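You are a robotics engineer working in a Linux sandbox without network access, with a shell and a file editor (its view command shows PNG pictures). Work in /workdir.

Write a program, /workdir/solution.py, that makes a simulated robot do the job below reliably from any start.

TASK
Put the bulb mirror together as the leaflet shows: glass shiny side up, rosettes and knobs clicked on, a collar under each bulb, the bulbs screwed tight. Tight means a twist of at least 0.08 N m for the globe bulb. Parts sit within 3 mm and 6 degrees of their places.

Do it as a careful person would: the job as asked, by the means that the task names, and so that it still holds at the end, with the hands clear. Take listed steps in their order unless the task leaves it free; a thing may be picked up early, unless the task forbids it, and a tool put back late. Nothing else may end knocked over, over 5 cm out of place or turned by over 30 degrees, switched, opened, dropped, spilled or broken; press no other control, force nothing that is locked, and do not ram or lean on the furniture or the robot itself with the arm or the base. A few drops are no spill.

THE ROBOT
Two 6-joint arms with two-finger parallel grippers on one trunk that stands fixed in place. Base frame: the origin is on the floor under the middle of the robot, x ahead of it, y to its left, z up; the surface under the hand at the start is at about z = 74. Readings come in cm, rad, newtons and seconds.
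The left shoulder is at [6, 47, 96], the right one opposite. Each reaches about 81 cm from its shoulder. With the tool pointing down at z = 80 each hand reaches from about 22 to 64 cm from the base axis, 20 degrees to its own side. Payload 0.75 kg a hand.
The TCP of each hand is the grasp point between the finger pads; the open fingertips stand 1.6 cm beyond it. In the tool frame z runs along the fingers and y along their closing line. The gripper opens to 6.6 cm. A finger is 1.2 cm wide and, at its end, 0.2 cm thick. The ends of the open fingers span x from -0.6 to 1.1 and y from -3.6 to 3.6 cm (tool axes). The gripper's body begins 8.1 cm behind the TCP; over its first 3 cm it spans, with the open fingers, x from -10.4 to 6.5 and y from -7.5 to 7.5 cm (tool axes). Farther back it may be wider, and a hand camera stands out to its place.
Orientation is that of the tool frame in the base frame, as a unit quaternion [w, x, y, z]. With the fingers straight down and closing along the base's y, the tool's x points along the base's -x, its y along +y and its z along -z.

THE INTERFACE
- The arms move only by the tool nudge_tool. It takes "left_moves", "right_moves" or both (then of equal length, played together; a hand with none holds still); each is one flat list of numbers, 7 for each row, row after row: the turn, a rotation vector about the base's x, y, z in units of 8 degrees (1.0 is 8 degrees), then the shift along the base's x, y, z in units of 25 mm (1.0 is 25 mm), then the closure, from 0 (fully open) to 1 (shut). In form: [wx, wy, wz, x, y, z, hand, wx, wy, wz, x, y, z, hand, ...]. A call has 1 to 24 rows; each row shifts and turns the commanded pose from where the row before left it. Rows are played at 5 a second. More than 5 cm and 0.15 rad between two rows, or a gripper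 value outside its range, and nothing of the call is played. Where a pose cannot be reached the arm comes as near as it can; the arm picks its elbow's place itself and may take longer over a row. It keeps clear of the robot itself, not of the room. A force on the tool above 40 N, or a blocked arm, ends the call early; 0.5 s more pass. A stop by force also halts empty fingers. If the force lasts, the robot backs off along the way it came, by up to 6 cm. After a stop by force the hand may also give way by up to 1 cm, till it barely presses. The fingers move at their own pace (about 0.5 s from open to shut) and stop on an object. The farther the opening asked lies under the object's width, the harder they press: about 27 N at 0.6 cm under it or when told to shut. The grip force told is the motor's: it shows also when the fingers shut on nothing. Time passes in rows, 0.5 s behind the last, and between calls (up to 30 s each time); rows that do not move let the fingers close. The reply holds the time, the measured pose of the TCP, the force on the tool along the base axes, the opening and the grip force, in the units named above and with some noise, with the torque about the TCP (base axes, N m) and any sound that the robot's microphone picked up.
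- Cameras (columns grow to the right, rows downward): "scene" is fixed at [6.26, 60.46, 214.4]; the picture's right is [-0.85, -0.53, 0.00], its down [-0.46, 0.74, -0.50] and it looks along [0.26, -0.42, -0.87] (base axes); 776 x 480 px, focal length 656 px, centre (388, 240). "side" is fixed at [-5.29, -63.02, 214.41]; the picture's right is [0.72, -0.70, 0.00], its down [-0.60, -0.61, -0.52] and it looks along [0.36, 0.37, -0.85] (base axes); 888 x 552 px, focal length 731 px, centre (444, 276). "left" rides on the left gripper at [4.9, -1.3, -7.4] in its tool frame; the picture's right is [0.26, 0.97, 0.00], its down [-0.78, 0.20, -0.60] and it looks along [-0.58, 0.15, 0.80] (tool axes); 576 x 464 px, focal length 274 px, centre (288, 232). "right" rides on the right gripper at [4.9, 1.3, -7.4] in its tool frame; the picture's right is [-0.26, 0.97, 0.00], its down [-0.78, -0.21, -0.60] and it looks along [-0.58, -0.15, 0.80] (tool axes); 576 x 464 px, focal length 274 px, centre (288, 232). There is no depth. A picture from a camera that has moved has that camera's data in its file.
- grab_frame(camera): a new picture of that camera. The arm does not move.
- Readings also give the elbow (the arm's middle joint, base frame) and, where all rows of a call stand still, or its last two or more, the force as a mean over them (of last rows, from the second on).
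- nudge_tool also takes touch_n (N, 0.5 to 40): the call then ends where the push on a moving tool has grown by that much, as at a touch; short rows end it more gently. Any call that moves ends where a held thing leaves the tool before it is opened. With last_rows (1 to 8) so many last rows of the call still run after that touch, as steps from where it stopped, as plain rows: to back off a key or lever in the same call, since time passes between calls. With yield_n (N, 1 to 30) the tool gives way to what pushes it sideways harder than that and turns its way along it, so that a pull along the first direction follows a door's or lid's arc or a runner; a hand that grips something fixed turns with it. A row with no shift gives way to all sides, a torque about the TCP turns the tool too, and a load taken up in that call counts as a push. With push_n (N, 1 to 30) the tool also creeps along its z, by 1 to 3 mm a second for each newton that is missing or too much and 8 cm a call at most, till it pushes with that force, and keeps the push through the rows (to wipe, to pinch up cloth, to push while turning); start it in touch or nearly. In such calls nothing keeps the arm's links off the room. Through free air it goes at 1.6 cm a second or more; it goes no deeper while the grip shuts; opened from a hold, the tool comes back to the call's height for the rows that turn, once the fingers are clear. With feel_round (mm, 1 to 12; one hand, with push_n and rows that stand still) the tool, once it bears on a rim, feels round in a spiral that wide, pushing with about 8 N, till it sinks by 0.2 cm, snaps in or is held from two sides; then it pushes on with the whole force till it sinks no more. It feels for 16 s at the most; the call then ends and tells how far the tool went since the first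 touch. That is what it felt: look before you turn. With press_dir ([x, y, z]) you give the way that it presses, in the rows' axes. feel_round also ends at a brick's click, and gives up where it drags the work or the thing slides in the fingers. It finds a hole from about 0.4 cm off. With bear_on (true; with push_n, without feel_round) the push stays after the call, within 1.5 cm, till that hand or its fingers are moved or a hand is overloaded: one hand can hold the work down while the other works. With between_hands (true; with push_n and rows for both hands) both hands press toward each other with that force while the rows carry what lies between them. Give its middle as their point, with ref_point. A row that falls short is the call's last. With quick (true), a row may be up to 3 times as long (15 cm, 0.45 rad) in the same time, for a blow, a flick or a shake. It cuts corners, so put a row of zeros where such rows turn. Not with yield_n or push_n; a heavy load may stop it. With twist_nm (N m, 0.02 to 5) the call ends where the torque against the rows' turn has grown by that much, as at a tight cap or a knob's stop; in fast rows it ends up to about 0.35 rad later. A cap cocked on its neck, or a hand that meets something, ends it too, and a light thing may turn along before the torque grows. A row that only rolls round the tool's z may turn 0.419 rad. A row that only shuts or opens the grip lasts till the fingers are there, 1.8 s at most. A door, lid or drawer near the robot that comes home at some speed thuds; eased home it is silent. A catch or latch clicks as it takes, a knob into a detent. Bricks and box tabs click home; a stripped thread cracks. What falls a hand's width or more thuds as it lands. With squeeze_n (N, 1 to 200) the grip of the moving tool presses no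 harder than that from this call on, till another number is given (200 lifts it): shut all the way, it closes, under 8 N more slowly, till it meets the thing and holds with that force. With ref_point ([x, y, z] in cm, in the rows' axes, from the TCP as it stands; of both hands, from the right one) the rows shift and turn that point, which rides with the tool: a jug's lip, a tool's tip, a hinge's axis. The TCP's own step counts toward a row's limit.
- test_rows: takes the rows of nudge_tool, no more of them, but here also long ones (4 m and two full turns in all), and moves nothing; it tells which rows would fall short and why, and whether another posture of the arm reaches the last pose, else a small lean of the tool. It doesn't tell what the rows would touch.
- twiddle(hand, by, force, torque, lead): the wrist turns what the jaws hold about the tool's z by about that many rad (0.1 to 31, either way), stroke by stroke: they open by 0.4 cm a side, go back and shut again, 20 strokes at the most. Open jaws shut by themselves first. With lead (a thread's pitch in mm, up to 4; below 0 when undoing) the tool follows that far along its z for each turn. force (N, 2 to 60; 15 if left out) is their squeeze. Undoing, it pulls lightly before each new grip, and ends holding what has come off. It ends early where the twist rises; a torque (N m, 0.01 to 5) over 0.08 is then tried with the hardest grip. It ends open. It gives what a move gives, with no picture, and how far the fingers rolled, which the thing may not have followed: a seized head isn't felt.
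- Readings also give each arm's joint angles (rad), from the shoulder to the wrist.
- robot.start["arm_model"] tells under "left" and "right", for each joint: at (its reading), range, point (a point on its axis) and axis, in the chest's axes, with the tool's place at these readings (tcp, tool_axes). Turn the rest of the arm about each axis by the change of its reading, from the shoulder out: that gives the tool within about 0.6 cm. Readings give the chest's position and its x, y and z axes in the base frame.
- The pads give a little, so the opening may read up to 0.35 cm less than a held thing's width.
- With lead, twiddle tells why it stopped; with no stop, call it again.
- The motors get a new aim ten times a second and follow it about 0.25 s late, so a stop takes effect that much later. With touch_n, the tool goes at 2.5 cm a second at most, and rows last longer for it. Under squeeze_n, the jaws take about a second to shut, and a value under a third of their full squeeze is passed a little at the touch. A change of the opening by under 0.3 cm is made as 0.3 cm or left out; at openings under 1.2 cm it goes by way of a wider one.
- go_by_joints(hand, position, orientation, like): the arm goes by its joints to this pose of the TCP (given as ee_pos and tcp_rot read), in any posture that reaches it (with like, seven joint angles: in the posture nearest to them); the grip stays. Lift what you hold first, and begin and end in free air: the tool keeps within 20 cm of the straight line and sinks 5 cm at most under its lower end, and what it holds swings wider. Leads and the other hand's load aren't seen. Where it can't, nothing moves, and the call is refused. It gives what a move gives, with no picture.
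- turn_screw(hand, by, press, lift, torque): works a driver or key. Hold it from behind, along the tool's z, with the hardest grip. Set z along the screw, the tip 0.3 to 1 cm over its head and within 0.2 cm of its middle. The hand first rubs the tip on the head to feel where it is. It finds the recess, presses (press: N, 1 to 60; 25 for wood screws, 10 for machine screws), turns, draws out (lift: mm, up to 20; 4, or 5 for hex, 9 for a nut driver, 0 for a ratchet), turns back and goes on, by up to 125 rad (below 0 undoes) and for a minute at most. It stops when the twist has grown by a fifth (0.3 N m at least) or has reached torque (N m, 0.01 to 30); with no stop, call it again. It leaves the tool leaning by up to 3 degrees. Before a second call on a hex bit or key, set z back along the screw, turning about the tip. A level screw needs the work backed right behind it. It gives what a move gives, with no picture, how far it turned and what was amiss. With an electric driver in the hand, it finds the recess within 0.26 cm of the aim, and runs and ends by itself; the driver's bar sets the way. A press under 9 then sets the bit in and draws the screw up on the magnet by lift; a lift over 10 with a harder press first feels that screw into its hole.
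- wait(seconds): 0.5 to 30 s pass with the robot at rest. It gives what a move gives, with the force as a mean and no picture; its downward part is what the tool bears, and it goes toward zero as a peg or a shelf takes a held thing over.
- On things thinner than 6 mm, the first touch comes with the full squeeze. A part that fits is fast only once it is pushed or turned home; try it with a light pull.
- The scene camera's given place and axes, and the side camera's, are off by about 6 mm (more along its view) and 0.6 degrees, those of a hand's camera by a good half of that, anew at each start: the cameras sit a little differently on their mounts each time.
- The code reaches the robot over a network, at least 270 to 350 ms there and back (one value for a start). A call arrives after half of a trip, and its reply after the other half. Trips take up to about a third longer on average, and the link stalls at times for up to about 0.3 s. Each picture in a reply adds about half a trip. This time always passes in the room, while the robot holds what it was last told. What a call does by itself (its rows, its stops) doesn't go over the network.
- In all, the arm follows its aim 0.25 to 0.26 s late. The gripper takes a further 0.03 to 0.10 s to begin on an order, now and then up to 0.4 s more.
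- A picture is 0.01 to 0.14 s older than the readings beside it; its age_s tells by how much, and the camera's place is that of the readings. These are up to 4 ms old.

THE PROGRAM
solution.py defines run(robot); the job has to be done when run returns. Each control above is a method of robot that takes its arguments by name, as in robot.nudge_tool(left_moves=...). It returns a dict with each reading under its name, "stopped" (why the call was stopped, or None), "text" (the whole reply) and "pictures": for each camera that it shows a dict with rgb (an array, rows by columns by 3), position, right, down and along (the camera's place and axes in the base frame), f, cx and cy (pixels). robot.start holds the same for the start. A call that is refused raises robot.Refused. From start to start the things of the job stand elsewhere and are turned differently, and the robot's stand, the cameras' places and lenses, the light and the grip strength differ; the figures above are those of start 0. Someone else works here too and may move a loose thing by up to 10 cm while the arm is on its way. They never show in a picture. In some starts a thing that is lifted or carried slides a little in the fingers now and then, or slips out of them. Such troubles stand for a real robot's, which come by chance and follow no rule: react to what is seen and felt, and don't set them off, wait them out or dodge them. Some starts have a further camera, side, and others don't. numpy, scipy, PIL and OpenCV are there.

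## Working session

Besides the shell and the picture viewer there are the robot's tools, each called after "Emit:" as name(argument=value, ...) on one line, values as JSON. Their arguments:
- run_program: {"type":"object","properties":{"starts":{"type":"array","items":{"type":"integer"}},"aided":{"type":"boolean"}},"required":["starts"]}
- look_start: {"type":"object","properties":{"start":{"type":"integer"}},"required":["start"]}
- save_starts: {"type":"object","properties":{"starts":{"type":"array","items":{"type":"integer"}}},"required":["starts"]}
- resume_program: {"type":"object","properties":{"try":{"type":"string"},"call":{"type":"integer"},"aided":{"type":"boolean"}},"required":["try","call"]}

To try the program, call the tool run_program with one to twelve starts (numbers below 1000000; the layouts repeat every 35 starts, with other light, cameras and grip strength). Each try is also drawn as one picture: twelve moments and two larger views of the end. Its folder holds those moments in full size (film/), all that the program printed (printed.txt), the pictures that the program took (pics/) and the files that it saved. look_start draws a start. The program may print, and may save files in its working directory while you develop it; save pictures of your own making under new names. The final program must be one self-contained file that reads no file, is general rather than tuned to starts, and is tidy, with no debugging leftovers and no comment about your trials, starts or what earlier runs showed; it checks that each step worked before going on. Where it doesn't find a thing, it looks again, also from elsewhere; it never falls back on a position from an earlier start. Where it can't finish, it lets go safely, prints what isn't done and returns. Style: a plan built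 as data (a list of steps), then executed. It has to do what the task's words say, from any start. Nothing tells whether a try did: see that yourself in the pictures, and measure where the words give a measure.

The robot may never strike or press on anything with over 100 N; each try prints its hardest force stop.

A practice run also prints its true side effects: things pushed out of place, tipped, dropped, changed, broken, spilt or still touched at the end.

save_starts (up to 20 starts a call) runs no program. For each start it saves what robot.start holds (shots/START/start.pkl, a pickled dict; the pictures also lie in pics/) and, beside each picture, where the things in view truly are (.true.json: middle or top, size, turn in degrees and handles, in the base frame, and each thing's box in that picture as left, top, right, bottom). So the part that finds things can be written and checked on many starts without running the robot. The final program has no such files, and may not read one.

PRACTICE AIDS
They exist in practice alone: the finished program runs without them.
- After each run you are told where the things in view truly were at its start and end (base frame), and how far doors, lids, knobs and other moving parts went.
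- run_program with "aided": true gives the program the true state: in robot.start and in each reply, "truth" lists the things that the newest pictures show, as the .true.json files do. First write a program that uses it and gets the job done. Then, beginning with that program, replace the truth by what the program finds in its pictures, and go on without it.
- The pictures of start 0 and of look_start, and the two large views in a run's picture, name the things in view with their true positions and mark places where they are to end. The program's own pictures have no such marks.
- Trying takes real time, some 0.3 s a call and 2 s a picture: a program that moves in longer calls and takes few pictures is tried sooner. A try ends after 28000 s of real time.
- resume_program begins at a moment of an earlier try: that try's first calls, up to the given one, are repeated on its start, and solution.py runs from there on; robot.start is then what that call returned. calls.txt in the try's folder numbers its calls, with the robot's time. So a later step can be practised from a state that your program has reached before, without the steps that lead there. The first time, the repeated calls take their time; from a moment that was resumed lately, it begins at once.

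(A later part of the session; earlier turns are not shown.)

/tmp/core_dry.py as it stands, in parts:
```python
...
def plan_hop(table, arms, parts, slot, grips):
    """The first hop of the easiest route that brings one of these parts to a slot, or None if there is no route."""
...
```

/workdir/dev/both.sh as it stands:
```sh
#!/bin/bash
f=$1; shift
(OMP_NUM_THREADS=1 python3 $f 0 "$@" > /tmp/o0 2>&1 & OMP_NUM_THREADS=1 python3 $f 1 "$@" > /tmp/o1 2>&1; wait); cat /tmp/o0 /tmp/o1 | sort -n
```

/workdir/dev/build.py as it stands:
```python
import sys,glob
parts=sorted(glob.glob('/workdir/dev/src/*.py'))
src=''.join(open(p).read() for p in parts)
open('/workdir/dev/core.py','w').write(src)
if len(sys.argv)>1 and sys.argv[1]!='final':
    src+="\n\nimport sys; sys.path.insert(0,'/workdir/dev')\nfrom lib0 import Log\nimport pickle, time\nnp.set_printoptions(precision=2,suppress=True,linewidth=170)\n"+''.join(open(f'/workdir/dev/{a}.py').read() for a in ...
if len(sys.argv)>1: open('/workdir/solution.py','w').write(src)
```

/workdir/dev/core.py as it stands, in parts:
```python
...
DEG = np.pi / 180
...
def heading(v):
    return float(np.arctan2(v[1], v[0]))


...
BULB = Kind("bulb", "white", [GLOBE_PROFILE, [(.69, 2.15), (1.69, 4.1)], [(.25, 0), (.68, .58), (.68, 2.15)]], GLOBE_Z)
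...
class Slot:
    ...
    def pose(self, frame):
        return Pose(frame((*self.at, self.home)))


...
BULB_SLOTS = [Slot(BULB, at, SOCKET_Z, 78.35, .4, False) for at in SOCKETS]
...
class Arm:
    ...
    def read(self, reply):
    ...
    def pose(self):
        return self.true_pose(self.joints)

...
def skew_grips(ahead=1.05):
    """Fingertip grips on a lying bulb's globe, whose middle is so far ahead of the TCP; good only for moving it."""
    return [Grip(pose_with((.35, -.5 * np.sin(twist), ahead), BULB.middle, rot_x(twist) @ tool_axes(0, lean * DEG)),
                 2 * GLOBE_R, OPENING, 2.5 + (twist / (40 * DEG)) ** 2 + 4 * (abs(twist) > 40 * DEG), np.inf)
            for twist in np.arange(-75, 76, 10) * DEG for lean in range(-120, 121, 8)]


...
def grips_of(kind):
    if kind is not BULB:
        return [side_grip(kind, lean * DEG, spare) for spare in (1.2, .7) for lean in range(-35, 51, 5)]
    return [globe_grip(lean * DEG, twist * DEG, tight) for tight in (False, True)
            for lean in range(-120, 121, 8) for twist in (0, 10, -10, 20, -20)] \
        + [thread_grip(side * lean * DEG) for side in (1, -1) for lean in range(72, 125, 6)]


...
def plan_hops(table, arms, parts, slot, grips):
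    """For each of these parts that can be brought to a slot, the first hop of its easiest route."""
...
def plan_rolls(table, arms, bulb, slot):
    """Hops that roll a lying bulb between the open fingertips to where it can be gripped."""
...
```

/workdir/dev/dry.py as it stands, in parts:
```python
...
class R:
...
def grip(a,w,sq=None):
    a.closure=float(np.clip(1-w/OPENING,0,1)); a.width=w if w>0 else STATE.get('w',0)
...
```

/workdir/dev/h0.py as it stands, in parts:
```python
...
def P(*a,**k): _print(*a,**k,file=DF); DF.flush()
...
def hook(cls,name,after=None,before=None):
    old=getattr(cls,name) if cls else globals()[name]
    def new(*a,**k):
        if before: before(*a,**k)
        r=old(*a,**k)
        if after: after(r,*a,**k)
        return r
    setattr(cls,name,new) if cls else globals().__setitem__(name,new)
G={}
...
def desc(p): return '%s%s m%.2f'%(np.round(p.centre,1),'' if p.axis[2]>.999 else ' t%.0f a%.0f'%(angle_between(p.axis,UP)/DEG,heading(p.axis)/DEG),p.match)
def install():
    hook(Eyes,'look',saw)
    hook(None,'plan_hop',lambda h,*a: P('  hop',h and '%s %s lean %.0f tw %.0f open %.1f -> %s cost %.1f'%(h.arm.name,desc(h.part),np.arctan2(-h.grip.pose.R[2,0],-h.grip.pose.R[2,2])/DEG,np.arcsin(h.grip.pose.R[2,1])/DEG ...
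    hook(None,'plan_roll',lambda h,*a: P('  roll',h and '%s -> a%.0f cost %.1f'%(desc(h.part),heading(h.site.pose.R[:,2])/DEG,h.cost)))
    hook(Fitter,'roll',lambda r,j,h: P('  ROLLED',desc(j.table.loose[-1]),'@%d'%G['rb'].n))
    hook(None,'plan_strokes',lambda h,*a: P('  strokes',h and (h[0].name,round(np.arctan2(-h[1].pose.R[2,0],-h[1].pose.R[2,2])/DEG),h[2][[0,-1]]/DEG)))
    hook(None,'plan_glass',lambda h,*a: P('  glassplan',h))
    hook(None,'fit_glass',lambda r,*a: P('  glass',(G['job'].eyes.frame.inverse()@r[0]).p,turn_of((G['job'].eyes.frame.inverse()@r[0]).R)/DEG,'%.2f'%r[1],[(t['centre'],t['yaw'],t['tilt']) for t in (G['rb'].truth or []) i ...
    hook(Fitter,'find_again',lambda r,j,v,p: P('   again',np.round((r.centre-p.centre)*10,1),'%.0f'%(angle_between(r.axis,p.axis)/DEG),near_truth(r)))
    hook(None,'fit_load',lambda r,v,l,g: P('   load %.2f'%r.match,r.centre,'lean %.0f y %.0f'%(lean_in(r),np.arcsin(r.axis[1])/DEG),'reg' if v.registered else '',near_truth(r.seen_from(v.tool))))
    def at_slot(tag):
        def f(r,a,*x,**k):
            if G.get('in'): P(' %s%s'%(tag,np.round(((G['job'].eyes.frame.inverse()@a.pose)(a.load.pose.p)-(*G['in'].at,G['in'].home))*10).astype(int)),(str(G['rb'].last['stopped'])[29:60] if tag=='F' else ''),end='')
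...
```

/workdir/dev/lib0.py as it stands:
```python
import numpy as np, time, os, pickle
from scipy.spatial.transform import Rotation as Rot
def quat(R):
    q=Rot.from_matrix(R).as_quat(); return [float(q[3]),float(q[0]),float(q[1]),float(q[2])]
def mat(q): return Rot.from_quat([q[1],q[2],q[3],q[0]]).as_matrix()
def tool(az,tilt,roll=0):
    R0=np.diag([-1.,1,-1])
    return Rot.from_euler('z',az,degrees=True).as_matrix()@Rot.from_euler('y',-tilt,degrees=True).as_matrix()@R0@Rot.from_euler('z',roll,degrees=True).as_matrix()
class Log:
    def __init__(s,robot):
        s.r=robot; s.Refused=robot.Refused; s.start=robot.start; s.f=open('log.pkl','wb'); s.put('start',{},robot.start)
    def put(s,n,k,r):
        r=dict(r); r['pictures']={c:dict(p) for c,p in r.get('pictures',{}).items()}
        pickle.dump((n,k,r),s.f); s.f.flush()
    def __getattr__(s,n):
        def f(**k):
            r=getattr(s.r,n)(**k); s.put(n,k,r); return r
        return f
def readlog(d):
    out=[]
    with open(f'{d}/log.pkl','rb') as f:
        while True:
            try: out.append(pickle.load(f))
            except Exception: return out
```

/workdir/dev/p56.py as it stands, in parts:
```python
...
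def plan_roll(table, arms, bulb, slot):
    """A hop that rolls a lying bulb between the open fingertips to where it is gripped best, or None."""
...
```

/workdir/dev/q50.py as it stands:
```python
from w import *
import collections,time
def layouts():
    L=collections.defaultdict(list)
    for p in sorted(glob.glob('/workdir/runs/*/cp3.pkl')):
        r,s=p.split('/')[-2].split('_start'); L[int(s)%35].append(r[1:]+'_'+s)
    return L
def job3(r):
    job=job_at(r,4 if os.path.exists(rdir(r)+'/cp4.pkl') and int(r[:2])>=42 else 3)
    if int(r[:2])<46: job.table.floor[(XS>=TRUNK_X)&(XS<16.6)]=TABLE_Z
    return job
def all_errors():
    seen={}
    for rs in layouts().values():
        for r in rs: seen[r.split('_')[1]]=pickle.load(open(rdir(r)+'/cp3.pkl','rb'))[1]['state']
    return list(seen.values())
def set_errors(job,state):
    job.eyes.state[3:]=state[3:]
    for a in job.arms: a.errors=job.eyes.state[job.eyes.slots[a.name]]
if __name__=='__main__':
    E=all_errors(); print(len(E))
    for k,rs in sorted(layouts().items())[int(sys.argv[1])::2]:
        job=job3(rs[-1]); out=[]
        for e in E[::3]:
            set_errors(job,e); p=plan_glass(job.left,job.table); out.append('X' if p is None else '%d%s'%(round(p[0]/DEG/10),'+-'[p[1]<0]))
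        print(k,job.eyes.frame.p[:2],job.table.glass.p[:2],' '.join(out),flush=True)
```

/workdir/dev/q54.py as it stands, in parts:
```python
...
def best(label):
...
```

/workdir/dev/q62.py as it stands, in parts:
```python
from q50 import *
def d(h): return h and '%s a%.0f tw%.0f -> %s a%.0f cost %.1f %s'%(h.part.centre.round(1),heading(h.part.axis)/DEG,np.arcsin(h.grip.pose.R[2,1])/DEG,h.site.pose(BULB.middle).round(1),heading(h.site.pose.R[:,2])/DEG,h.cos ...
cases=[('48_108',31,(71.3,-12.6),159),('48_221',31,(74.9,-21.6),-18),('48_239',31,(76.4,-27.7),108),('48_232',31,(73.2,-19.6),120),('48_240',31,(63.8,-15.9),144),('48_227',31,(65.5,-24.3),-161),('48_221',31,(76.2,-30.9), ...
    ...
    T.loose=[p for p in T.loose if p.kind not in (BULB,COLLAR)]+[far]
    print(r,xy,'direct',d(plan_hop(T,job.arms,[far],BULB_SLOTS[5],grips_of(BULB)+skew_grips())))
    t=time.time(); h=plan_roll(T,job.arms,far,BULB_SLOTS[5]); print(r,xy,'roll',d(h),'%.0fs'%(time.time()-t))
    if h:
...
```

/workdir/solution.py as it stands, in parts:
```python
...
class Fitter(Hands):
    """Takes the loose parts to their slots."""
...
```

```bash
cd /workdir/dev; python3 - <<'EOF'
s=open('h0.py').read()
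a=s.index("    hook(None,'plan_hop',"); b=s.index("    hook(Fitter,'roll',")
s=s[:a]+'''    hook(Fitter,'next_hop',lambda h,*a: P('  hop',h and '%s %s lean %.0f tw %.0f open %.1f -> %s cost %.1f%s'%(h.arm.name,desc(h.part),np.arctan2(-h.grip.pose.R[2,0],-h.grip.pose.R[2,2])/DEG,np.arcsin(h.grip.pose.R[2,1])/DEG,h.grip.opening,'goal' if h.site.slot is h.goal else np.round(h.site.pose.p,1),h.cost,' roll a%.0f'%(heading(h.site.pose.R[:,2])/DEG) if h.rolling else ''),'@%d'%G['rb'].n))
'''+s[b:]
open('h0.py','w').write(s)
s=open('q62.py').read()
s=s.replace("def d(h)","best=lambda H: min(H,key=lambda h:h.cost,default=None)\ndef d(h)").replace("d(plan_hop(T,job.arms,[far],BULB_SLOTS[5],grips_of(BULB)+skew_grips()))","d(best(plan_hops(T,job.arms,[far],BULB_SLOTS[5],grips_of(BULB)+skew_grips())))").replace("h=plan_roll(T,job.arms,far,BULB_SLOTS[5])","h=best(plan_rolls(T,job.arms,far,BULB_SLOTS[5]))")
open('q62.py','w').write(s)
EOF
cat dry.py | sed -n 25,60p; time ./both.sh q62.py
```

```text
    return Part(p.kind,p.pose.shifted(RNG.normal(0,.08,3)*(1,1,0)))
Fitter.find_again=again
def check_load(j,arm,grip,least=.35): j.eyes.in_doubt=False; return True
Fitter.check_load=check_load
def set_in(j,arm,slot,offsets):
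    arm.creep(arm.load.pose.p,slot.pose(j.eyes.frame).p); arm.heard='snap'; return True
Fitter.set_in=set_in; Fitter.sits_in=lambda *a: True; Fitter.offset_in=lambda *a: 0
core.feels_tight=lambda s: len(s)>0
def closer(j,p): j.look_near(p.centre); p.match=1.0
Hands.look_closer=closer
def search(j,kind): j.look_round(LEFT_LOOKS if kind not in (COLLAR,BULB) else RIGHT_LOOKS)
Hands.search=search
_ph=core.plan_hop
def ph(*a):
    h=_ph(*a); STATE.setdefault('hops',[]).append(h); return h
core.plan_hop=ph
def dry(r,e,noise=.12,first=6,verbose=False,seed=0):
    global RNG; RNG=np.random.default_rng(seed)
    job=job3(r); job.robot=R; T=job.table; job.first_place=job.eyes.frame.p
    if e is not None: set_errors(job,e)
    for a in job.arms: a.joints=a.solve(Pose(PARK*(1,a.side,1),tool_axes(0))); a.command=a.joints.copy(); a.astray=False
    keep=[]
    for kind,n in ((BULB,6),(COLLAR,6),(ROSETTE,4),(WHITE_KNOB,1),(ORANGE_KNOB,1),(STAND,6)):
        ps=sorted([p for p in T.loose if p.kind is kind],key=lambda p:-p.match)[:n]
        if len(ps)<n and kind is not STAND: return 'lacks %s'%kind.name,job
        keep+=[Part(kind,p.pose.shifted(RNG.normal(0,noise,3)*(1,1,0)),1.0) for p in ps]
    T.loose=keep; log=[]
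    if plan_glass(job.left,T) is None: log.append('GLASS')
    T.glass_seated=True; plan=build_plan()[6:]; STATE['hops']=[]
    if first>6:
        T.loose=[p for p in T.loose if p.kind not in (ROSETTE,COLLAR)]
        for s in ROSETTE_SLOTS: T.make_fast(s)
        for s in COLLAR_SLOTS: T.placed[s]=s.home
    for step in plan:
        n=0
        while not step.is_done(job) and n<3:
48_108 (71.3, -12.6) direct None
48_108 (71.3, -12.6) roll [ 71.3 -12.6  76.4] a159 tw25 -> [ 72.3 -19.1  76.4] a-141 cost 13.9 True 10s
48_108 (71.3, -12.6) s z [ 0.6   0.42 -0.68] y [0.04 0.83 0.55] ball [ 0.35 -0.21  2.  ] [0.03 0.85 3.09] [6.05 3.47]
48_221 (74.9, -21.6) direct [ 74.9 -21.6  76.4] a-18 tw0 -> [ 48.8 -28.8  77. ] a-60 cost 20.9 False
48_221 (74.9, -21.6) roll None 8s
48_221 (76.2, -30.9) direct [ 76.2 -30.9  76.4] a136 tw35 -> [ 47.2 -27.2  77. ] a150 cost 11.1 False
48_221 (76.2, -30.9) roll [ 76.2 -30.9  76.4] a136 tw25 -> [ 74.6 -33.9  76.4] a166 cost 7.6 True 11s
48_221 (76.2, -30.9) s z [ 0.69  0.01 -0.73] y [0.38 0.85 0.37] ball [ 0.35 -0.21  1.05] [0.66 0.41 1.13] [6.05 4.79]
48_227 (65.5, -24.3) direct [ 65.5 -24.3  76.4] a-161 tw5 -> [ 39.  -34.4  77. ] a-90 cost 13.5 False
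48_227 (65.5, -24.3) roll None 9s
48_232 (73.2, -19.6) direct [ 73.2 -19.6  76.4] a120 tw45 -> [ 44.3 -22.2  77. ] a30 cost 14.8 False
48_232 (73.2, -19.6) roll [ 73.2 -19.6  76.4] a120 tw45 -> [ 69.9 -25.3  76.4] a180 cost 5.1 True 11s
48_232 (73.2, -19.6) s z [ 0.65  0.19 -0.74] y [0.28 0.84 0.46] ball [ 0.35 -0.35  1.5 ] [1.39 0.78 1.51] [3.95 3.13]
48_238 (72.9, -22.3) direct [ 72.9 -22.3  76.4] a-19 tw-65 -> [ 44.  -35.2  77. ] a-90 cost 15.2 False
48_238 (72.9, -22.3) roll None 8s
48_239 (76.4, -27.7) direct [ 76.4 -27.7  76.4] a108 tw45 -> [ 47.7 -22.2  77. ] a150 cost 16.5 False
48_239 (76.4, -27.7) roll [ 76.4 -27.7  76.4] a108 tw45 -> [ 73.6 -29.5  76.4] a138 cost 11.0 True 8s
48_239 (76.4, -27.7) s z [ 0.73 -0.04 -0.68] y [0.45 0.78 0.44] ball [ 0.35 -0.35  2.  ] [1.27 0.19 1.56] [4.12 3.59]
48_240 (63.8, -15.9) direct [ 63.8 -15.9  76.4] a144 tw35 -> [ 37.7 -27.9  77. ] a150 cost 9.7 False
48_240 (63.8, -15.9) roll [ 63.8 -15.9  76.4] a144 tw45 -> [ 62.6 -20.8  76.4] a-171 cost 5.0 True 11s
48_240 (63.8, -15.9) s z [ 0.31  0.5  -0.81] y [-0.09  0.86  0.5 ] ball [ 0.35 -0.35  1.05] [1.52 0.46 1.12] [0.17 0.12]
real	1m15.745s
user	2m14.970s
sys	0m11.139s
```

```bash
cd /workdir/dev; python3 - <<'EOF'
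s=open('dry.py').read()
s=s.replace("_ph=core.plan_hop\n","_ph=Fitter.next_hop\n").replace("core.plan_hop=ph","Fitter.next_hop=ph")
open('dry.py','w').write(s)
EOF
python3 build.py h0; python3 -m py_compile ../solution.py && echo ok
```

```text
ok
```

Emit:
run_program(starts=[108,143,178,213,221,232,238,239,240,234,227,256], aided=true)

```text
start 108: the program ran to its end; ended at 1015 s after 470 calls; force stops 0; side effects: none; picture: runs/049_start108/film.png
truly, at the start (base frame, cm): bulb mirror frame middle [47.6, 8.7, 76.8], turned -91.0 degrees; square looking glass middle [56.9, 41.7, 76.8], turned -90.0 degrees; bulb collar middle [45.8, -15.9, 75.9], turned -90.0 degrees; bulb collar middle [45.8, -22.5, 75.9], turned -90.0 degrees; bulb collar middle [45.8, -29.1, 75.9], turned -90.0 degrees; bulb collar middle [35.2, -14.0, 75.9], turned 41.0 degrees; bulb collar middle [38.8, -22.5, 75.9], turned -90.0 degrees; bulb collar middle [33.7, -32.0, 75.6], turned 130.0 degrees; globe bulb middle [61.8, -15.9, 78.6], turned -90.0 degrees; globe bulb middle [72.1, -12.8, 75.7], turned -22.0 degrees; globe bulb middle [66.5, -34.9, 75.7], turned -61.0 degrees; globe bulb middle [54.8, -15.9, 78.6], turned -90.0 degrees; globe bulb middle [51.2, -21.0, 76.5], turned 116.0 degrees; globe bulb middle [44.2, -34.4, 75.7], turned 122.0 degrees; corner rosette middle [43.8, 49.7, 75.5], turned -90.0 degrees; corner rosette middle [43.8, 44.4, 75.5], turned -90.0 degrees
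truly, at the end (base frame, cm): bulb mirror frame middle [47.4, 8.8, 76.8], turned -92.0 degrees; square looking glass middle [56.9, 41.7, 76.8], turned -90.0 degrees; bulb collar middle [45.8, -15.9, 75.9], turned -90.0 degrees; bulb collar middle [45.7, -22.4, 75.9], turned -88.0 degrees; bulb collar middle [45.8, -29.1, 75.9], turned -90.0 degrees; bulb collar middle [35.2, -14.0, 75.9], turned 41.0 degrees; bulb collar middle [38.8, -22.5, 75.9], turned -90.0 degrees; bulb collar middle [33.7, -32.0, 75.6], turned 130.0 degrees; globe bulb middle [57.9, -6.3, 82.2], turned -90.0 degrees; globe bulb middle [40.9, -5.7, 82.2], turned 177.0 degrees; globe bulb middle [41.9, 23.8, 82.2], turned 61.0 degrees; globe bulb middle [58.9, 23.3, 82.2], turned 50.0 degrees; globe bulb middle [50.3, 23.6, 82.2], turned -148.0 degrees; globe bulb middle [49.3, -6.0, 82.2], turned 0.0 degrees; corner rosette middle [43.8, 49.7, 75.5], turned -90.0 degrees; corner rosette middle [43.8, 44.4, 75.5], turned -90.0 degrees
@374 set the bulb at (-6.0, -14.8): no bulb is within reach
@470 left [] cpu 180

start 143: the program ran to its end; ended at 986 s after 487 calls; force stops 0; side effects: none; picture: runs/049_start143/film.png
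truly, at the start (base frame, cm): bulb mirror frame middle [47.6, 8.6, 76.8], turned -91.0 degrees; square looking glass middle [56.9, 41.7, 76.8], turned -90.0 degrees; bulb collar middle [45.8, -15.9, 75.9], turned -90.0 degrees; bulb collar middle [45.8, -22.5, 75.9], turned -90.0 degrees; bulb collar middle [45.8, -29.1, 75.9], turned -90.0 degrees; bulb collar middle [35.2, -14.0, 75.9], turned 41.0 degrees; bulb collar middle [38.8, -22.5, 75.9], turned -90.0 degrees; bulb collar middle [33.7, -32.0, 75.6], turned 130.0 degrees; globe bulb middle [61.8, -15.9, 78.6], turned -90.0 degrees; globe bulb middle [72.1, -12.9, 75.7], turned -22.0 degrees; globe bulb middle [66.4, -34.9, 75.7], turned -61.0 degrees; globe bulb middle [54.8, -15.9, 78.6], turned -90.0 degrees; globe bulb middle [51.2, -21.0, 76.5], turned 116.0 degrees; globe bulb middle [44.2, -34.4, 75.7], turned 122.0 degrees; corner rosette middle [43.8, 49.7, 75.5], turned -90.0 degrees; corner rosette middle [43.8, 44.4, 75.5], turned -90.0 degrees
truly, at the end (base frame, cm): bulb mirror frame middle [47.4, 8.8, 76.8], turned -92.0 degrees; square looking glass middle [56.9, 41.7, 76.8], turned -90.0 degrees; bulb collar middle [45.8, -15.9, 75.9], turned -90.0 degrees; bulb collar middle [45.8, -22.5, 75.9], turned -90.0 degrees; bulb collar middle [45.8, -29.1, 75.9], turned -90.0 degrees; bulb collar middle [35.2, -14.0, 75.9], turned 41.0 degrees; bulb collar middle [38.6, -22.1, 75.9], turned -92.0 degrees; bulb collar middle [33.7, -32.0, 75.6], turned 130.0 degrees; globe bulb middle [57.9, -6.3, 82.2], turned -91.0 degrees; globe bulb middle [40.9, -5.8, 82.2], turned -166.0 degrees; globe bulb middle [41.9, 23.8, 82.2], turned -156.0 degrees; globe bulb middle [58.8, 23.3, 82.2],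 turned -2.0 degrees; globe bulb middle [50.3, 23.5, 82.2], turned 79.0 degrees; globe bulb middle [49.5, -6.0, 82.2], turned -1.0 degrees; corner rosette middle [43.8, 49.7, 75.5], turned -90.0 degrees; corner rosette middle [43.8, 44.4, 75.5], turned -90.0 degrees
@392 set the bulb at (-6.0, -14.8): no bulb is within reach
@487 left [] cpu 158

start 178: the program ran to its end; ended at 977 s after 474 calls; force stops 0; side effects: none; picture: runs/049_start178/film.png
truly, at the start (base frame, cm): bulb mirror frame middle [47.6, 8.6, 76.8], turned -91.0 degrees; square looking glass middle [56.9, 41.7, 76.8], turned -90.0 degrees; bulb collar middle [45.8, -15.9, 75.9], turned -90.0 degrees; bulb collar middle [45.8, -22.5, 75.9], turned -90.0 degrees; bulb collar middle [45.8, -29.1, 75.9], turned -90.0 degrees; bulb collar middle [35.2, -14.0, 75.9], turned 41.0 degrees; bulb collar middle [38.8, -22.5, 75.9], turned -90.0 degrees; bulb collar middle [33.7, -32.0, 75.6], turned 130.0 degrees; globe bulb middle [61.8, -15.9, 78.6], turned -90.0 degrees; globe bulb middle [72.1, -12.9, 75.7], turned -22.0 degrees; globe bulb middle [66.4, -34.9, 75.7], turned -61.0 degrees; globe bulb middle [54.8, -15.9, 78.6], turned -90.0 degrees; globe bulb middle [51.2, -21.0, 76.5], turned 116.0 degrees; globe bulb middle [44.2, -34.4, 75.7], turned 122.0 degrees; corner rosette middle [43.8, 49.7, 75.5], turned -90.0 degrees; corner rosette middle [43.8, 44.4, 75.5], turned -90.0 degrees
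truly, at the end (base frame, cm): bulb mirror frame middle [47.6, 8.7, 76.8], turned -91.0 degrees; square looking glass middle [56.9, 41.7, 76.8], turned -90.0 degrees; bulb collar middle [45.8, -15.9, 75.9], turned -90.0 degrees; bulb collar middle [45.8, -22.5, 75.9], turned -90.0 degrees; bulb collar middle [45.8, -29.1, 75.9], turned -90.0 degrees; bulb collar middle [35.2, -14.0, 75.9], turned 41.0 degrees; bulb collar middle [38.6, -22.2, 75.9], turned -91.0 degrees; bulb collar middle [33.7, -32.0, 75.6], turned 130.0 degrees; globe bulb middle [58.3, -6.4, 82.2], turned -90.0 degrees; globe bulb middle [41.3, -6.0, 82.2], turned -175.0 degrees; globe bulb middle [41.9, 23.6, 82.2], turned 52.0 degrees; globe bulb middle [58.9, 23.2, 82.2], turned 50.0 degrees; globe bulb middle [50.4, 23.4, 82.2], turned -78.0 degrees; globe bulb middle [49.8, -6.2, 82.2], turned -3.0 degrees; corner rosette middle [43.8, 49.7, 75.5], turned -90.0 degrees; corner rosette middle [43.8, 44.4, 75.5], turned -90.0 degrees
@386 set the bulb at (-6.0, -14.8): no bulb is within reach
@474 left [] cpu 154

start 213: the program ran to its end; ended at 1361 s after 584 calls; force stops 0; side effects: none; picture: runs/049_start213/film.png
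truly, at the start (base frame, cm): bulb mirror frame middle [47.6, 8.7, 76.8], turned -91.0 degrees; square looking glass middle [56.9, 41.7, 76.8], turned -90.0 degrees; bulb collar middle [45.8, -15.9, 75.9], turned -90.0 degrees; bulb collar middle [45.8, -22.5, 75.9], turned -90.0 degrees; bulb collar middle [45.8, -29.1, 75.9], turned -90.0 degrees; bulb collar middle [35.2, -14.0, 75.9], turned 41.0 degrees; bulb collar middle [38.8, -22.5, 75.9], turned -90.0 degrees; bulb collar middle [33.7, -32.0, 75.6], turned 130.0 degrees; globe bulb middle [61.8, -15.9, 78.6], turned -90.0 degrees; globe bulb middle [72.1, -12.8, 75.7], turned -22.0 degrees; globe bulb middle [66.5, -34.9, 75.7], turned -61.0 degrees; globe bulb middle [54.8, -15.9, 78.6], turned -90.0 degrees; globe bulb middle [51.2, -21.0, 76.5], turned 116.0 degrees; globe bulb middle [44.2, -34.4, 75.7], turned 122.0 degrees; corner rosette middle [43.8, 49.7, 75.5], turned -90.0 degrees; corner rosette middle [43.8, 44.4, 75.5], turned -90.0 degrees
truly, at the end (base frame, cm): bulb mirror frame middle [47.3, 8.9, 76.8], turned -92.0 degrees; square looking glass middle [56.9, 41.7, 76.8], turned -90.0 degrees; bulb collar middle [45.8, -15.9, 75.9], turned -90.0 degrees; bulb collar middle [45.8, -22.5, 75.9], turned -89.0 degrees; bulb collar middle [45.8, -29.1, 75.9], turned -90.0 degrees; bulb collar middle [35.2, -14.0, 75.9], turned 41.0 degrees; bulb collar middle [38.8, -22.5, 75.9], turned -90.0 degrees; bulb collar middle [33.7, -32.0, 75.6], turned 130.0 degrees; globe bulb middle [57.8, -6.3, 82.2], turned -91.0 degrees; globe bulb middle [40.8, -5.7, 82.2], turned 174.0 degrees; globe bulb middle [41.9, 23.9, 82.2], turned -42.0 degrees; globe bulb middle [58.8, 23.3, 82.2], turned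 49.0 degrees; globe bulb middle [50.4, 23.6, 82.2], turned -78.0 degrees; globe bulb middle [49.3, -6.0, 82.2], turned -1.0 degrees; corner rosette middle [43.8, 49.7, 75.5], turned -90.0 degrees; corner rosette middle [43.8, 44.4, 75.5], turned -90.0 degrees
@390 set the bulb at (-6.0, -14.8): no bulb is within reach
@431 set the bulb at (-6.0, -14.8): no bulb is within reach
@467 set the bulb at (-6.0, -14.8): no bulb is within reach
@501 set the bulb at (-6.0, -14.8): no bulb is within reach
@584 left [] cpu 253

start 221: the program ran to its end; ended at 909 s after 459 calls; force stops 0; side effects: none; picture: runs/049_start221/film.png
truly, at the start (base frame, cm): bulb mirror frame middle [55.0, 4.3, 76.8], turned -90.0 degrees; square looking glass middle [60.5, 36.3, 76.8], turned -90.0 degrees; bulb collar middle [48.7, -22.4, 75.9], turned 91.0 degrees; bulb collar middle [50.0, -28.1, 75.9], turned -88.0 degrees; bulb collar middle [50.3, -34.7, 75.9], turned -88.0 degrees; bulb collar middle [42.8, -21.8, 75.9], turned -88.0 degrees; bulb collar middle [43.0, -28.4, 75.9], turned -88.0 degrees; bulb collar middle [41.8, -34.4, 75.9], turned 6.0 degrees; globe bulb middle [64.3, -31.5, 77.1], turned 129.0 degrees; globe bulb middle [73.5, -20.9, 75.7], turned 162.0 degrees; globe bulb middle [77.2, -31.8, 75.7], turned -44.0 degrees; globe bulb middle [58.8, -21.2, 78.6], turned -88.0 degrees; globe bulb middle [59.0, -27.8, 78.6], turned -88.0 degrees; globe bulb middle [59.3, -34.4, 78.6], turned -88.0 degrees; corner rosette middle [46.1, 44.8, 75.5], turned -9.0 degrees; corner rosette middle [47.4, 38.9, 75.5], turned -90.0 degrees
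truly, at the end (base frame, cm): bulb mirror frame middle [53.5, 3.7, 76.8], turned -95.0 degrees; square looking glass middle [60.5, 36.3, 76.8], turned -90.0 degrees; bulb collar middle [48.7, -22.4, 75.9], turned 91.0 degrees; bulb collar middle [50.0, -28.1, 75.9], turned -88.0 degrees; bulb collar middle [50.3, -34.7, 75.9], turned -88.0 degrees; bulb collar middle [42.8, -21.8, 75.9], turned -88.0 degrees; bulb collar middle [43.0, -28.4, 75.9], turned -88.0 degrees; bulb collar middle [41.8, -34.4, 75.9], turned 6.0 degrees; globe bulb middle [54.7, -11.2, 82.2], turned -75.0 degrees; globe bulb middle [46.2, -10.5, 82.2], turned 81.0 degrees; globe bulb middle [48.8, 19.0, 82.2], turned -121.0 degrees; globe bulb middle [63.1, -12.0, 82.2], turned -29.0 degrees; globe bulb middle [57.3, 18.2, 82.2], turned 111.0 degrees; globe bulb middle [65.8, 17.5, 82.2], turned 12.0 degrees; corner rosette middle [46.1, 44.8, 75.5], turned -9.0 degrees; corner rosette middle [47.4, 38.9, 75.5], turned -90.0 degrees
@459 left [] cpu 114

start 232: the program ran to its end; ended at 768 s after 372 calls; force stops 0; side effects: none; picture: runs/049_start232/film.png
truly, at the start (base frame, cm): bulb mirror frame middle [48.2, 9.7, 76.8], turned -92.0 degrees; square looking glass middle [58.3, 42.6, 76.8], turned -87.0 degrees; bulb collar middle [45.6, -14.8, 75.9], turned -90.0 degrees; bulb collar middle [45.6, -21.4, 75.9], turned -90.0 degrees; bulb collar middle [45.6, -28.0, 75.9], turned -90.0 degrees; bulb collar middle [35.3, -14.0, 75.9], turned -112.0 degrees; bulb collar middle [38.6, -21.4, 75.9], turned -90.0 degrees; bulb collar middle [38.9, -30.3, 75.9], turned -84.0 degrees; globe bulb middle [66.8, -16.1, 75.7], turned -98.0 degrees;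 globe bulb middle [71.9, -31.9, 75.7], turned 14.0 degrees; globe bulb middle [74.4, -20.4, 75.7], turned -60.0 degrees; globe bulb middle [54.6, -14.8, 78.6], turned -90.0 degrees; globe bulb middle [54.6, -21.4, 78.6], turned -90.0 degrees; globe bulb middle [52.1, -35.6, 75.7], turned 128.0 degrees; corner rosette middle [36.4, 48.9, 75.3], turned 11.0 degrees; corner rosette middle [45.1, 44.5, 75.5], turned -87.0 degrees
truly, at the end (base frame, cm): bulb mirror frame middle [48.0, 9.8, 76.8], turned -92.0 degrees; square looking glass middle [58.3, 42.6, 76.8], turned -87.0 degrees; bulb collar middle [45.6, -14.8, 75.9], turned -90.0 degrees; bulb collar middle [45.6, -21.4, 75.9], turned -90.0 degrees; bulb collar middle [45.6, -28.0, 75.9], turned -90.0 degrees; bulb collar middle [35.3, -14.0, 75.9], turned -112.0 degrees; bulb collar middle [38.6, -21.4, 75.9], turned -90.0 degrees; bulb collar middle [38.9, -30.3, 75.9], turned -84.0 degrees; globe bulb middle [42.6, 24.8, 82.2], turned 21.0 degrees; globe bulb middle [49.8, -5.1, 82.2], turned -137.0 degrees; globe bulb middle [41.3, -4.8, 82.2], turned 120.0 degrees; globe bulb middle [58.3, -5.5, 82.2], turned -50.0 degrees; globe bulb middle [59.6, 24.1, 82.2], turned -50.0 degrees; globe bulb middle [51.1, 24.5, 82.2], turned 41.0 degrees; corner rosette middle [36.4, 48.9, 75.3], turned 11.0 degrees; corner rosette middle [45.1, 44.5, 75.5], turned -87.0 degrees
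@305 set the bulb at (-6.0, -14.8): no bulb is within reach
@372 left [] cpu 122

start 238: the program ran to its end; ended at 668 s after 356 calls; force stops 0; side effects: none; picture: runs/049_start238/film.png
truly, at the start (base frame, cm): bulb mirror frame middle [51.6, 0.2, 76.8], turned -88.0 degrees; square looking glass middle [54.6, 31.4, 76.8], turned -92.0 degrees; bulb collar middle [44.7, -24.5, 75.9], turned -157.0 degrees; bulb collar middle [45.8, -32.5, 75.9], turned -90.0 degrees; bulb collar middle [47.3, -41.3, 75.9], turned 91.0 degrees; bulb collar middle [38.8, -25.9, 75.9], turned -90.0 degrees; bulb collar middle [38.8, -32.5, 75.9], turned -90.0 degrees; bulb collar middle [39.9, -41.6, 75.9], turned -65.0 degrees; globe bulb middle [71.5, -21.8, 75.7], turned 161.0 degrees; globe bulb middle [70.8, -29.2, 75.7], turned -130.0 degrees; globe bulb middle [68.4, -39.9, 75.7], turned -111.0 degrees; globe bulb middle [54.8, -25.9, 78.6], turned -90.0 degrees; globe bulb middle [54.8, -32.5, 78.6], turned -90.0 degrees; globe bulb middle [55.2, -49.4, 75.7], turned -160.0 degrees; corner rosette middle [37.7, 40.4, 75.5], turned 175.0 degrees; corner rosette middle [42.4, 39.9, 75.5], turned -98.0 degrees
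truly, at the end (base frame, cm): bulb mirror frame middle [51.5, 0.3, 76.8], turned -88.0 degrees; square looking glass middle [54.6, 31.4, 76.8], turned -92.0 degrees; bulb collar middle [44.7, -24.5, 75.9], turned -157.0 degrees; bulb collar middle [45.8, -32.5, 75.9], turned -90.0 degrees; bulb collar middle [47.3, -41.3, 75.9], turned 91.0 degrees; bulb collar middle [38.8, -25.9, 75.9], turned -90.0 degrees; bulb collar middle [38.8, -32.5, 75.9], turned -90.0 degrees; bulb collar middle [39.9, -41.6, 75.9], turned -65.0 degrees; globe bulb middle [46.1, -14.7, 82.2], turned 54.0 degrees; globe bulb middle [54.5, -14.4, 82.2], turned -115.0 degrees; globe bulb middle [53.4, 15.2, 82.2], turned -106.0 degrees; globe bulb middle [63.1, -14.0, 82.2], turned -120.0 degrees; globe bulb middle [61.9, 15.5, 82.2], turned 170.0 degrees; globe bulb middle [44.9, 14.9, 82.2], turned 87.0 degrees; corner rosette middle [37.7, 40.4, 75.5], turned 175.0 degrees; corner rosette middle [42.4, 39.9, 75.5], turned -98.0 degrees
@356 left [] cpu 89

start 239: the program ran to its end; ended at 1002 s after 469 calls; force stops 0; side effects: none; picture: runs/049_start239/film.png
truly, at the start (base frame, cm): bulb mirror frame middle [54.9, 9.9, 76.8], turned -86.0 degrees; square looking glass middle [60.8, 41.7, 76.8], turned -91.0 degrees; bulb collar middle [52.4, -14.8, 75.9], turned 130.0 degrees; bulb collar middle [50.8, -22.5, 75.9], turned -90.0 degrees; bulb collar middle [52.7, -33.5, 75.6], turned 134.0 degrees; bulb collar middle [45.8, -13.9, 75.9], turned -99.0 degrees; bulb collar middle [41.6, -20.7, 75.9], turned -161.0 degrees; bulb collar middle [39.9, -30.1, 75.9], turned 41.0 degrees; globe bulb middle [66.8, -15.9, 78.6], turned -90.0 degrees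; globe bulb middle [68.9, -35.2, 75.7], turned 4.0 degrees; globe bulb middle [77.1, -29.9, 75.7], turned -73.0 degrees; globe bulb middle [59.8, -15.9, 78.6], turned -90.0 degrees; globe bulb middle [59.8, -22.5, 78.6], turned -90.0 degrees; globe bulb middle [59.8, -29.1, 78.6], turned -90.0 degrees; corner rosette middle [47.8, 49.8, 75.5], turned -91.0 degrees; corner rosette middle [47.7, 44.5, 75.5], turned -91.0 degrees
truly, at the end (base frame, cm): bulb mirror frame middle [51.6, 8.1, 76.8], turned -98.0 degrees; square looking glass middle [60.8, 41.7, 76.8], turned -91.0 degrees; bulb collar middle [52.4, -14.8, 75.9], turned 130.0 degrees; bulb collar middle [50.8, -22.5, 75.9], turned -90.0 degrees; bulb collar middle [52.7, -33.5, 75.6], turned 134.0 degrees; bulb collar middle [45.8, -13.9, 75.9], turned -99.0 degrees; bulb collar middle [41.6, -20.7, 75.9], turned -161.0 degrees; bulb collar middle [39.9, -30.1, 75.9], turned 41.0 degrees; globe bulb middle [43.6, -5.8, 82.2], turned -130.0 degrees; globe bulb middle [52.0, -6.9, 82.2], turned -179.0 degrees; globe bulb middle [47.6, 23.6, 82.2], turned -173.0 degrees; globe bulb middle [56.1, 22.4, 82.2], turned -31.0 degrees; globe bulb middle [60.4, -8.1, 82.2], turned -122.0 degrees; globe bulb middle [64.5, 21.2, 82.2], turned -92.0 degrees; corner rosette middle [47.8, 49.8, 75.5], turned -91.0 degrees; corner rosette middle [47.7, 44.5, 75.5], turned -91.0 degrees
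@411 set the bulb at (-6.0, -14.8): no bulb is within reach
@469 left [] cpu 137

start 240: the program ran to its end; ended at 900 s after 443 calls; force stops 0; side effects: none; picture: runs/049_start240/film.png
truly, at the start (base frame, cm): bulb mirror frame middle [45.2, 4.9, 76.8], turned -90.0 degrees; square looking glass middle [50.5, 36.3, 76.8], turned -90.0 degrees; bulb collar middle [43.5, -19.2, 75.9], turned -94.0 degrees; bulb collar middle [40.8, -27.5, 75.9], turned -90.0 degrees; bulb collar middle [35.9, -19.7, 75.9], turned 70.0 degrees; bulb collar middle [28.9, -21.6, 75.8], turned 75.0 degrees; bulb collar middle [32.1, -28.5, 75.9], turned -119.0 degrees; bulb collar middle [28.8, -34.7, 75.7], turned 177.0 degrees; globe bulb middle [65.0, -16.4, 75.7], turned 48.0 degrees; globe bulb middle [63.8, -22.9, 75.7], turned 92.0 degrees; globe bulb middle [68.1, -35.6, 75.7], turned 64.0 degrees; globe bulb middle [49.8, -20.9, 78.6], turned -90.0 degrees; globe bulb middle [49.8, -27.5, 78.6], turned -90.0 degrees; globe bulb middle [57.0, -41.7, 75.7], turned 158.0 degrees; corner rosette middle [37.4, 44.2, 75.5], turned -90.0 degrees; corner rosette middle [28.9, 44.3, 75.3], turned 111.0 degrees
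truly, at the end (base frame, cm): bulb mirror frame middle [45.1, 5.0, 76.8], turned -90.0 degrees; square looking glass middle [50.5, 36.3, 76.8], turned -90.0 degrees; bulb collar middle [43.5, -19.2, 75.9], turned -94.0 degrees; bulb collar middle [40.8, -27.5, 75.9], turned -90.0 degrees; bulb collar middle [35.9, -19.7, 75.9], turned 70.0 degrees; bulb collar middle [28.9, -21.6, 75.8], turned 75.0 degrees; bulb collar middle [32.1, -28.5, 75.9], turned -119.0 degrees; bulb collar middle [28.8, -34.7, 75.7], turned 177.0 degrees; globe bulb middle [39.0, -9.8, 82.2], turned -81.0 degrees; globe bulb middle [47.6, 19.8, 82.2], turned -79.0 degrees; globe bulb middle [47.5, -9.8, 82.2], turned 163.0 degrees; globe bulb middle [56.1, 19.7, 82.2], turned 10.0 degrees; globe bulb middle [56.0, -9.9, 82.2], turned -51.0 degrees; globe bulb middle [39.1, 19.8, 82.2], turned 31.0 degrees; corner rosette middle [37.4, 44.2, 75.5], turned -90.0 degrees; corner rosette middle [28.9, 44.3, 75.3], turned 111.0 degrees
@368 set the bulb at (-6.0, -14.8): no bulb is within reach
@443 left [] cpu 147

start 234: the program ran to its end; ended at 885 s after 428 calls; force stops 0; side effects: none; picture: runs/049_start234/film.png
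truly, at the start (base frame, cm): bulb mirror frame middle [43.5, 4.8, 76.8], turned -88.0 degrees; square looking glass middle [50.5, 36.3, 76.8], turned -90.0 degrees; bulb collar middle [43.6, -19.6, 75.9], turned 111.0 degrees; bulb collar middle [40.8, -27.5, 75.9], turned -90.0 degrees; bulb collar middle [40.8, -34.1, 75.9], turned -90.0 degrees; bulb collar middle [37.6, -19.4, 75.9], turned 93.0 degrees; bulb collar middle [33.8, -27.5, 75.9], turned -90.0 degrees; bulb collar middle [28.6, -33.9, 75.7], turned -153.0 degrees; globe bulb middle [69.7, -26.9, 75.7], turned -26.0 degrees; globe bulb middle [58.1, -15.4, 75.7], turned 91.0 degrees; globe bulb middle [63.4, -27.1, 75.7], turned -1.0 degrees; globe bulb middle [49.8, -20.9, 78.6], turned -90.0 degrees; globe bulb middle [44.8, -28.4, 76.5], turned 162.0 degrees; globe bulb middle [51.9, -43.1, 75.7], turned -98.0 degrees; corner rosette middle [29.9, 38.4, 75.5], turned -153.0 degrees; corner rosette middle [38.9, 45.6, 75.5], turned 114.0 degrees
truly, at the end (base frame, cm): bulb mirror frame middle [43.1, 5.1, 76.8], turned -90.0 degrees; square looking glass middle [50.5, 36.3, 76.8], turned -90.0 degrees; bulb collar middle [43.6, -19.6, 75.9], turned 111.0 degrees; bulb collar middle [40.8, -27.5, 75.9], turned -90.0 degrees; bulb collar middle [40.8, -34.1, 75.9], turned -90.0 degrees; bulb collar middle [37.6, -19.4, 75.9], turned 93.0 degrees; bulb collar middle [33.8, -27.5, 75.9], turned -90.0 degrees; bulb collar middle [28.4, -33.9, 75.6], turned -156.0 degrees; globe bulb middle [37.2, -9.8, 82.2], turned 142.0 degrees; globe bulb middle [37.0, 19.8, 82.2], turned 101.0 degrees; globe bulb middle [45.7, -9.7, 82.2], turned -45.0 degrees; globe bulb middle [54.0, 19.9, 82.2], turned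 -10.0 degrees; globe bulb middle [54.2, -9.7, 82.2], turned -57.0 degrees; globe bulb middle [45.5, 19.9, 82.2], turned -177.0 degrees; corner rosette middle [29.9, 38.4, 75.5], turned -153.0 degrees; corner rosette middle [38.9, 45.6, 75.5], turned 114.0 degrees
@377 set the bulb at (-6.0, -14.8): no bulb is within reach
@428 left [] cpu 121

start 227: the program ran to its end; ended at 651 s after 340 calls; force stops 0; side effects: none; picture: runs/049_start227/film.png
truly, at the start (base frame, cm): bulb mirror frame middle [42.4, -2.5, 76.8], turned -90.0 degrees; square looking glass middle [50.5, 31.3, 76.8], turned -90.0 degrees; bulb collar middle [40.8, -25.9, 75.9], turned -90.0 degrees; bulb collar middle [40.8, -32.5, 75.9], turned -90.0 degrees; bulb collar middle [40.8, -39.1, 75.9], turned -90.0 degrees; bulb collar middle [30.2, -26.0, 75.9], turned 170.0 degrees; bulb collar middle [33.3, -35.1, 75.9], turned -49.0 degrees; bulb collar middle [34.7, -43.4, 75.7], turned 5.0 degrees; globe bulb middle [66.1, -31.3, 75.7], turned 118.0 degrees; globe bulb middle [56.8, -32.5, 78.6], turned -90.0 degrees; globe bulb middle [66.8, -23.8, 75.7], turned 19.0 degrees; globe bulb middle [49.8, -25.9, 78.6], turned -90.0 degrees; globe bulb middle [49.8, -32.5, 78.6], turned -90.0 degrees; globe bulb middle [46.7, -44.0, 76.0], turned -160.0 degrees; corner rosette middle [32.9, 40.7, 75.5], turned -68.0 degrees; corner rosette middle [37.4, 34.0, 75.5], turned -90.0 degrees
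truly, at the end (base frame, cm): bulb mirror frame middle [42.4, -2.5, 76.8], turned -90.0 degrees; square looking glass middle [50.5, 31.3, 76.8], turned -90.0 degrees; bulb collar middle [40.8, -25.9, 75.9], turned -90.0 degrees; bulb collar middle [40.8, -32.5, 75.9], turned -90.0 degrees; bulb collar middle [40.8, -39.1, 75.9], turned -90.0 degrees; bulb collar middle [30.2, -26.0, 75.9], turned 170.0 degrees; bulb collar middle [33.3, -35.1, 75.9], turned -49.0 degrees; bulb collar middle [34.7, -43.4, 75.7], turned 5.0 degrees; globe bulb middle [36.5, 12.3, 82.2], turned -151.0 degrees; globe bulb middle [53.5, 12.2, 82.2], turned -100.0 degrees; globe bulb middle [44.9, -17.4, 82.2], turned 99.0 degrees; globe bulb middle [53.3, -17.4, 82.2], turned 1.0 degrees; globe bulb middle [45.0, 12.2, 82.2], turned -160.0 degrees; globe bulb middle [36.4, -17.3, 82.2], turned -133.0 degrees; corner rosette middle [32.9, 40.7, 75.5], turned -68.0 degrees; corner rosette middle [37.4, 34.0, 75.5], turned -90.0 degrees
@191 set the bulb at (2.5, -14.8): the right arm finds no clear way
@340 left [] cpu 74

start 256: the program ran to its end; ended at 913 s after 444 calls; force stops 0; side effects: none; picture: runs/049_start256/film.png
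truly, at the start (base frame, cm): bulb mirror frame middle [55.0, 4.3, 76.8], turned -90.0 degrees; square looking glass middle [60.5, 36.3, 76.8], turned -90.0 degrees; bulb collar middle [48.7, -22.4, 75.9], turned 91.0 degrees; bulb collar middle [50.0, -28.1, 75.9], turned -88.0 degrees; bulb collar middle [50.3, -34.7, 75.9], turned -88.0 degrees; bulb collar middle [42.8, -21.8, 75.9], turned -88.0 degrees; bulb collar middle [43.0, -28.4, 75.9], turned -88.0 degrees; bulb collar middle [41.8, -34.4, 75.9], turned 6.0 degrees; globe bulb middle [64.3, -31.5, 77.1], turned 129.0 degrees; globe bulb middle [73.5, -20.9, 75.7], turned 162.0 degrees; globe bulb middle [77.2, -31.8, 75.7], turned -44.0 degrees; globe bulb middle [58.8, -21.2, 78.6], turned -88.0 degrees; globe bulb middle [59.0, -27.8, 78.6], turned -88.0 degrees; globe bulb middle [59.3, -34.4, 78.6], turned -88.0 degrees; corner rosette middle [46.1, 44.8, 75.5], turned -9.0 degrees; corner rosette middle [47.4, 38.9, 75.5], turned -90.0 degrees
truly, at the end (base frame, cm): bulb mirror frame middle [53.1, 3.9, 76.8], turned -97.0 degrees; square looking glass middle [60.5, 36.3, 76.8], turned -90.0 degrees; bulb collar middle [48.5, -22.5, 75.9], turned 90.0 degrees; bulb collar middle [50.0, -28.1, 75.9], turned -88.0 degrees; bulb collar middle [50.3, -34.7, 75.9], turned -88.0 degrees; bulb collar middle [42.8, -21.8, 75.9], turned -88.0 degrees; bulb collar middle [43.0, -28.4, 75.9], turned -88.0 degrees; bulb collar middle [41.8, -34.4, 75.9], turned 6.0 degrees; globe bulb middle [53.8, -11.1, 82.2], turned -70.0 degrees; globe bulb middle [45.4, -10.1, 82.2], turned 92.0 degrees; globe bulb middle [48.9, 19.3, 82.2], turned 116.0 degrees; globe bulb middle [62.3, -12.1, 82.2], turned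 -31.0 degrees; globe bulb middle [57.3, 18.3, 82.2], turned -59.0 degrees; globe bulb middle [65.8, 17.3, 82.2], turned -61.0 degrees; corner rosette middle [46.1, 44.8, 75.5], turned -9.0 degrees; corner rosette middle [47.4, 38.9, 75.5], turned -90.0 degrees
@253 set the bulb at (-6.0, 14.8): the bulb is no longer where it was
@371 set the bulb at (-6.0, -14.8): no bulb is within reach
@444 left [] cpu 134
```

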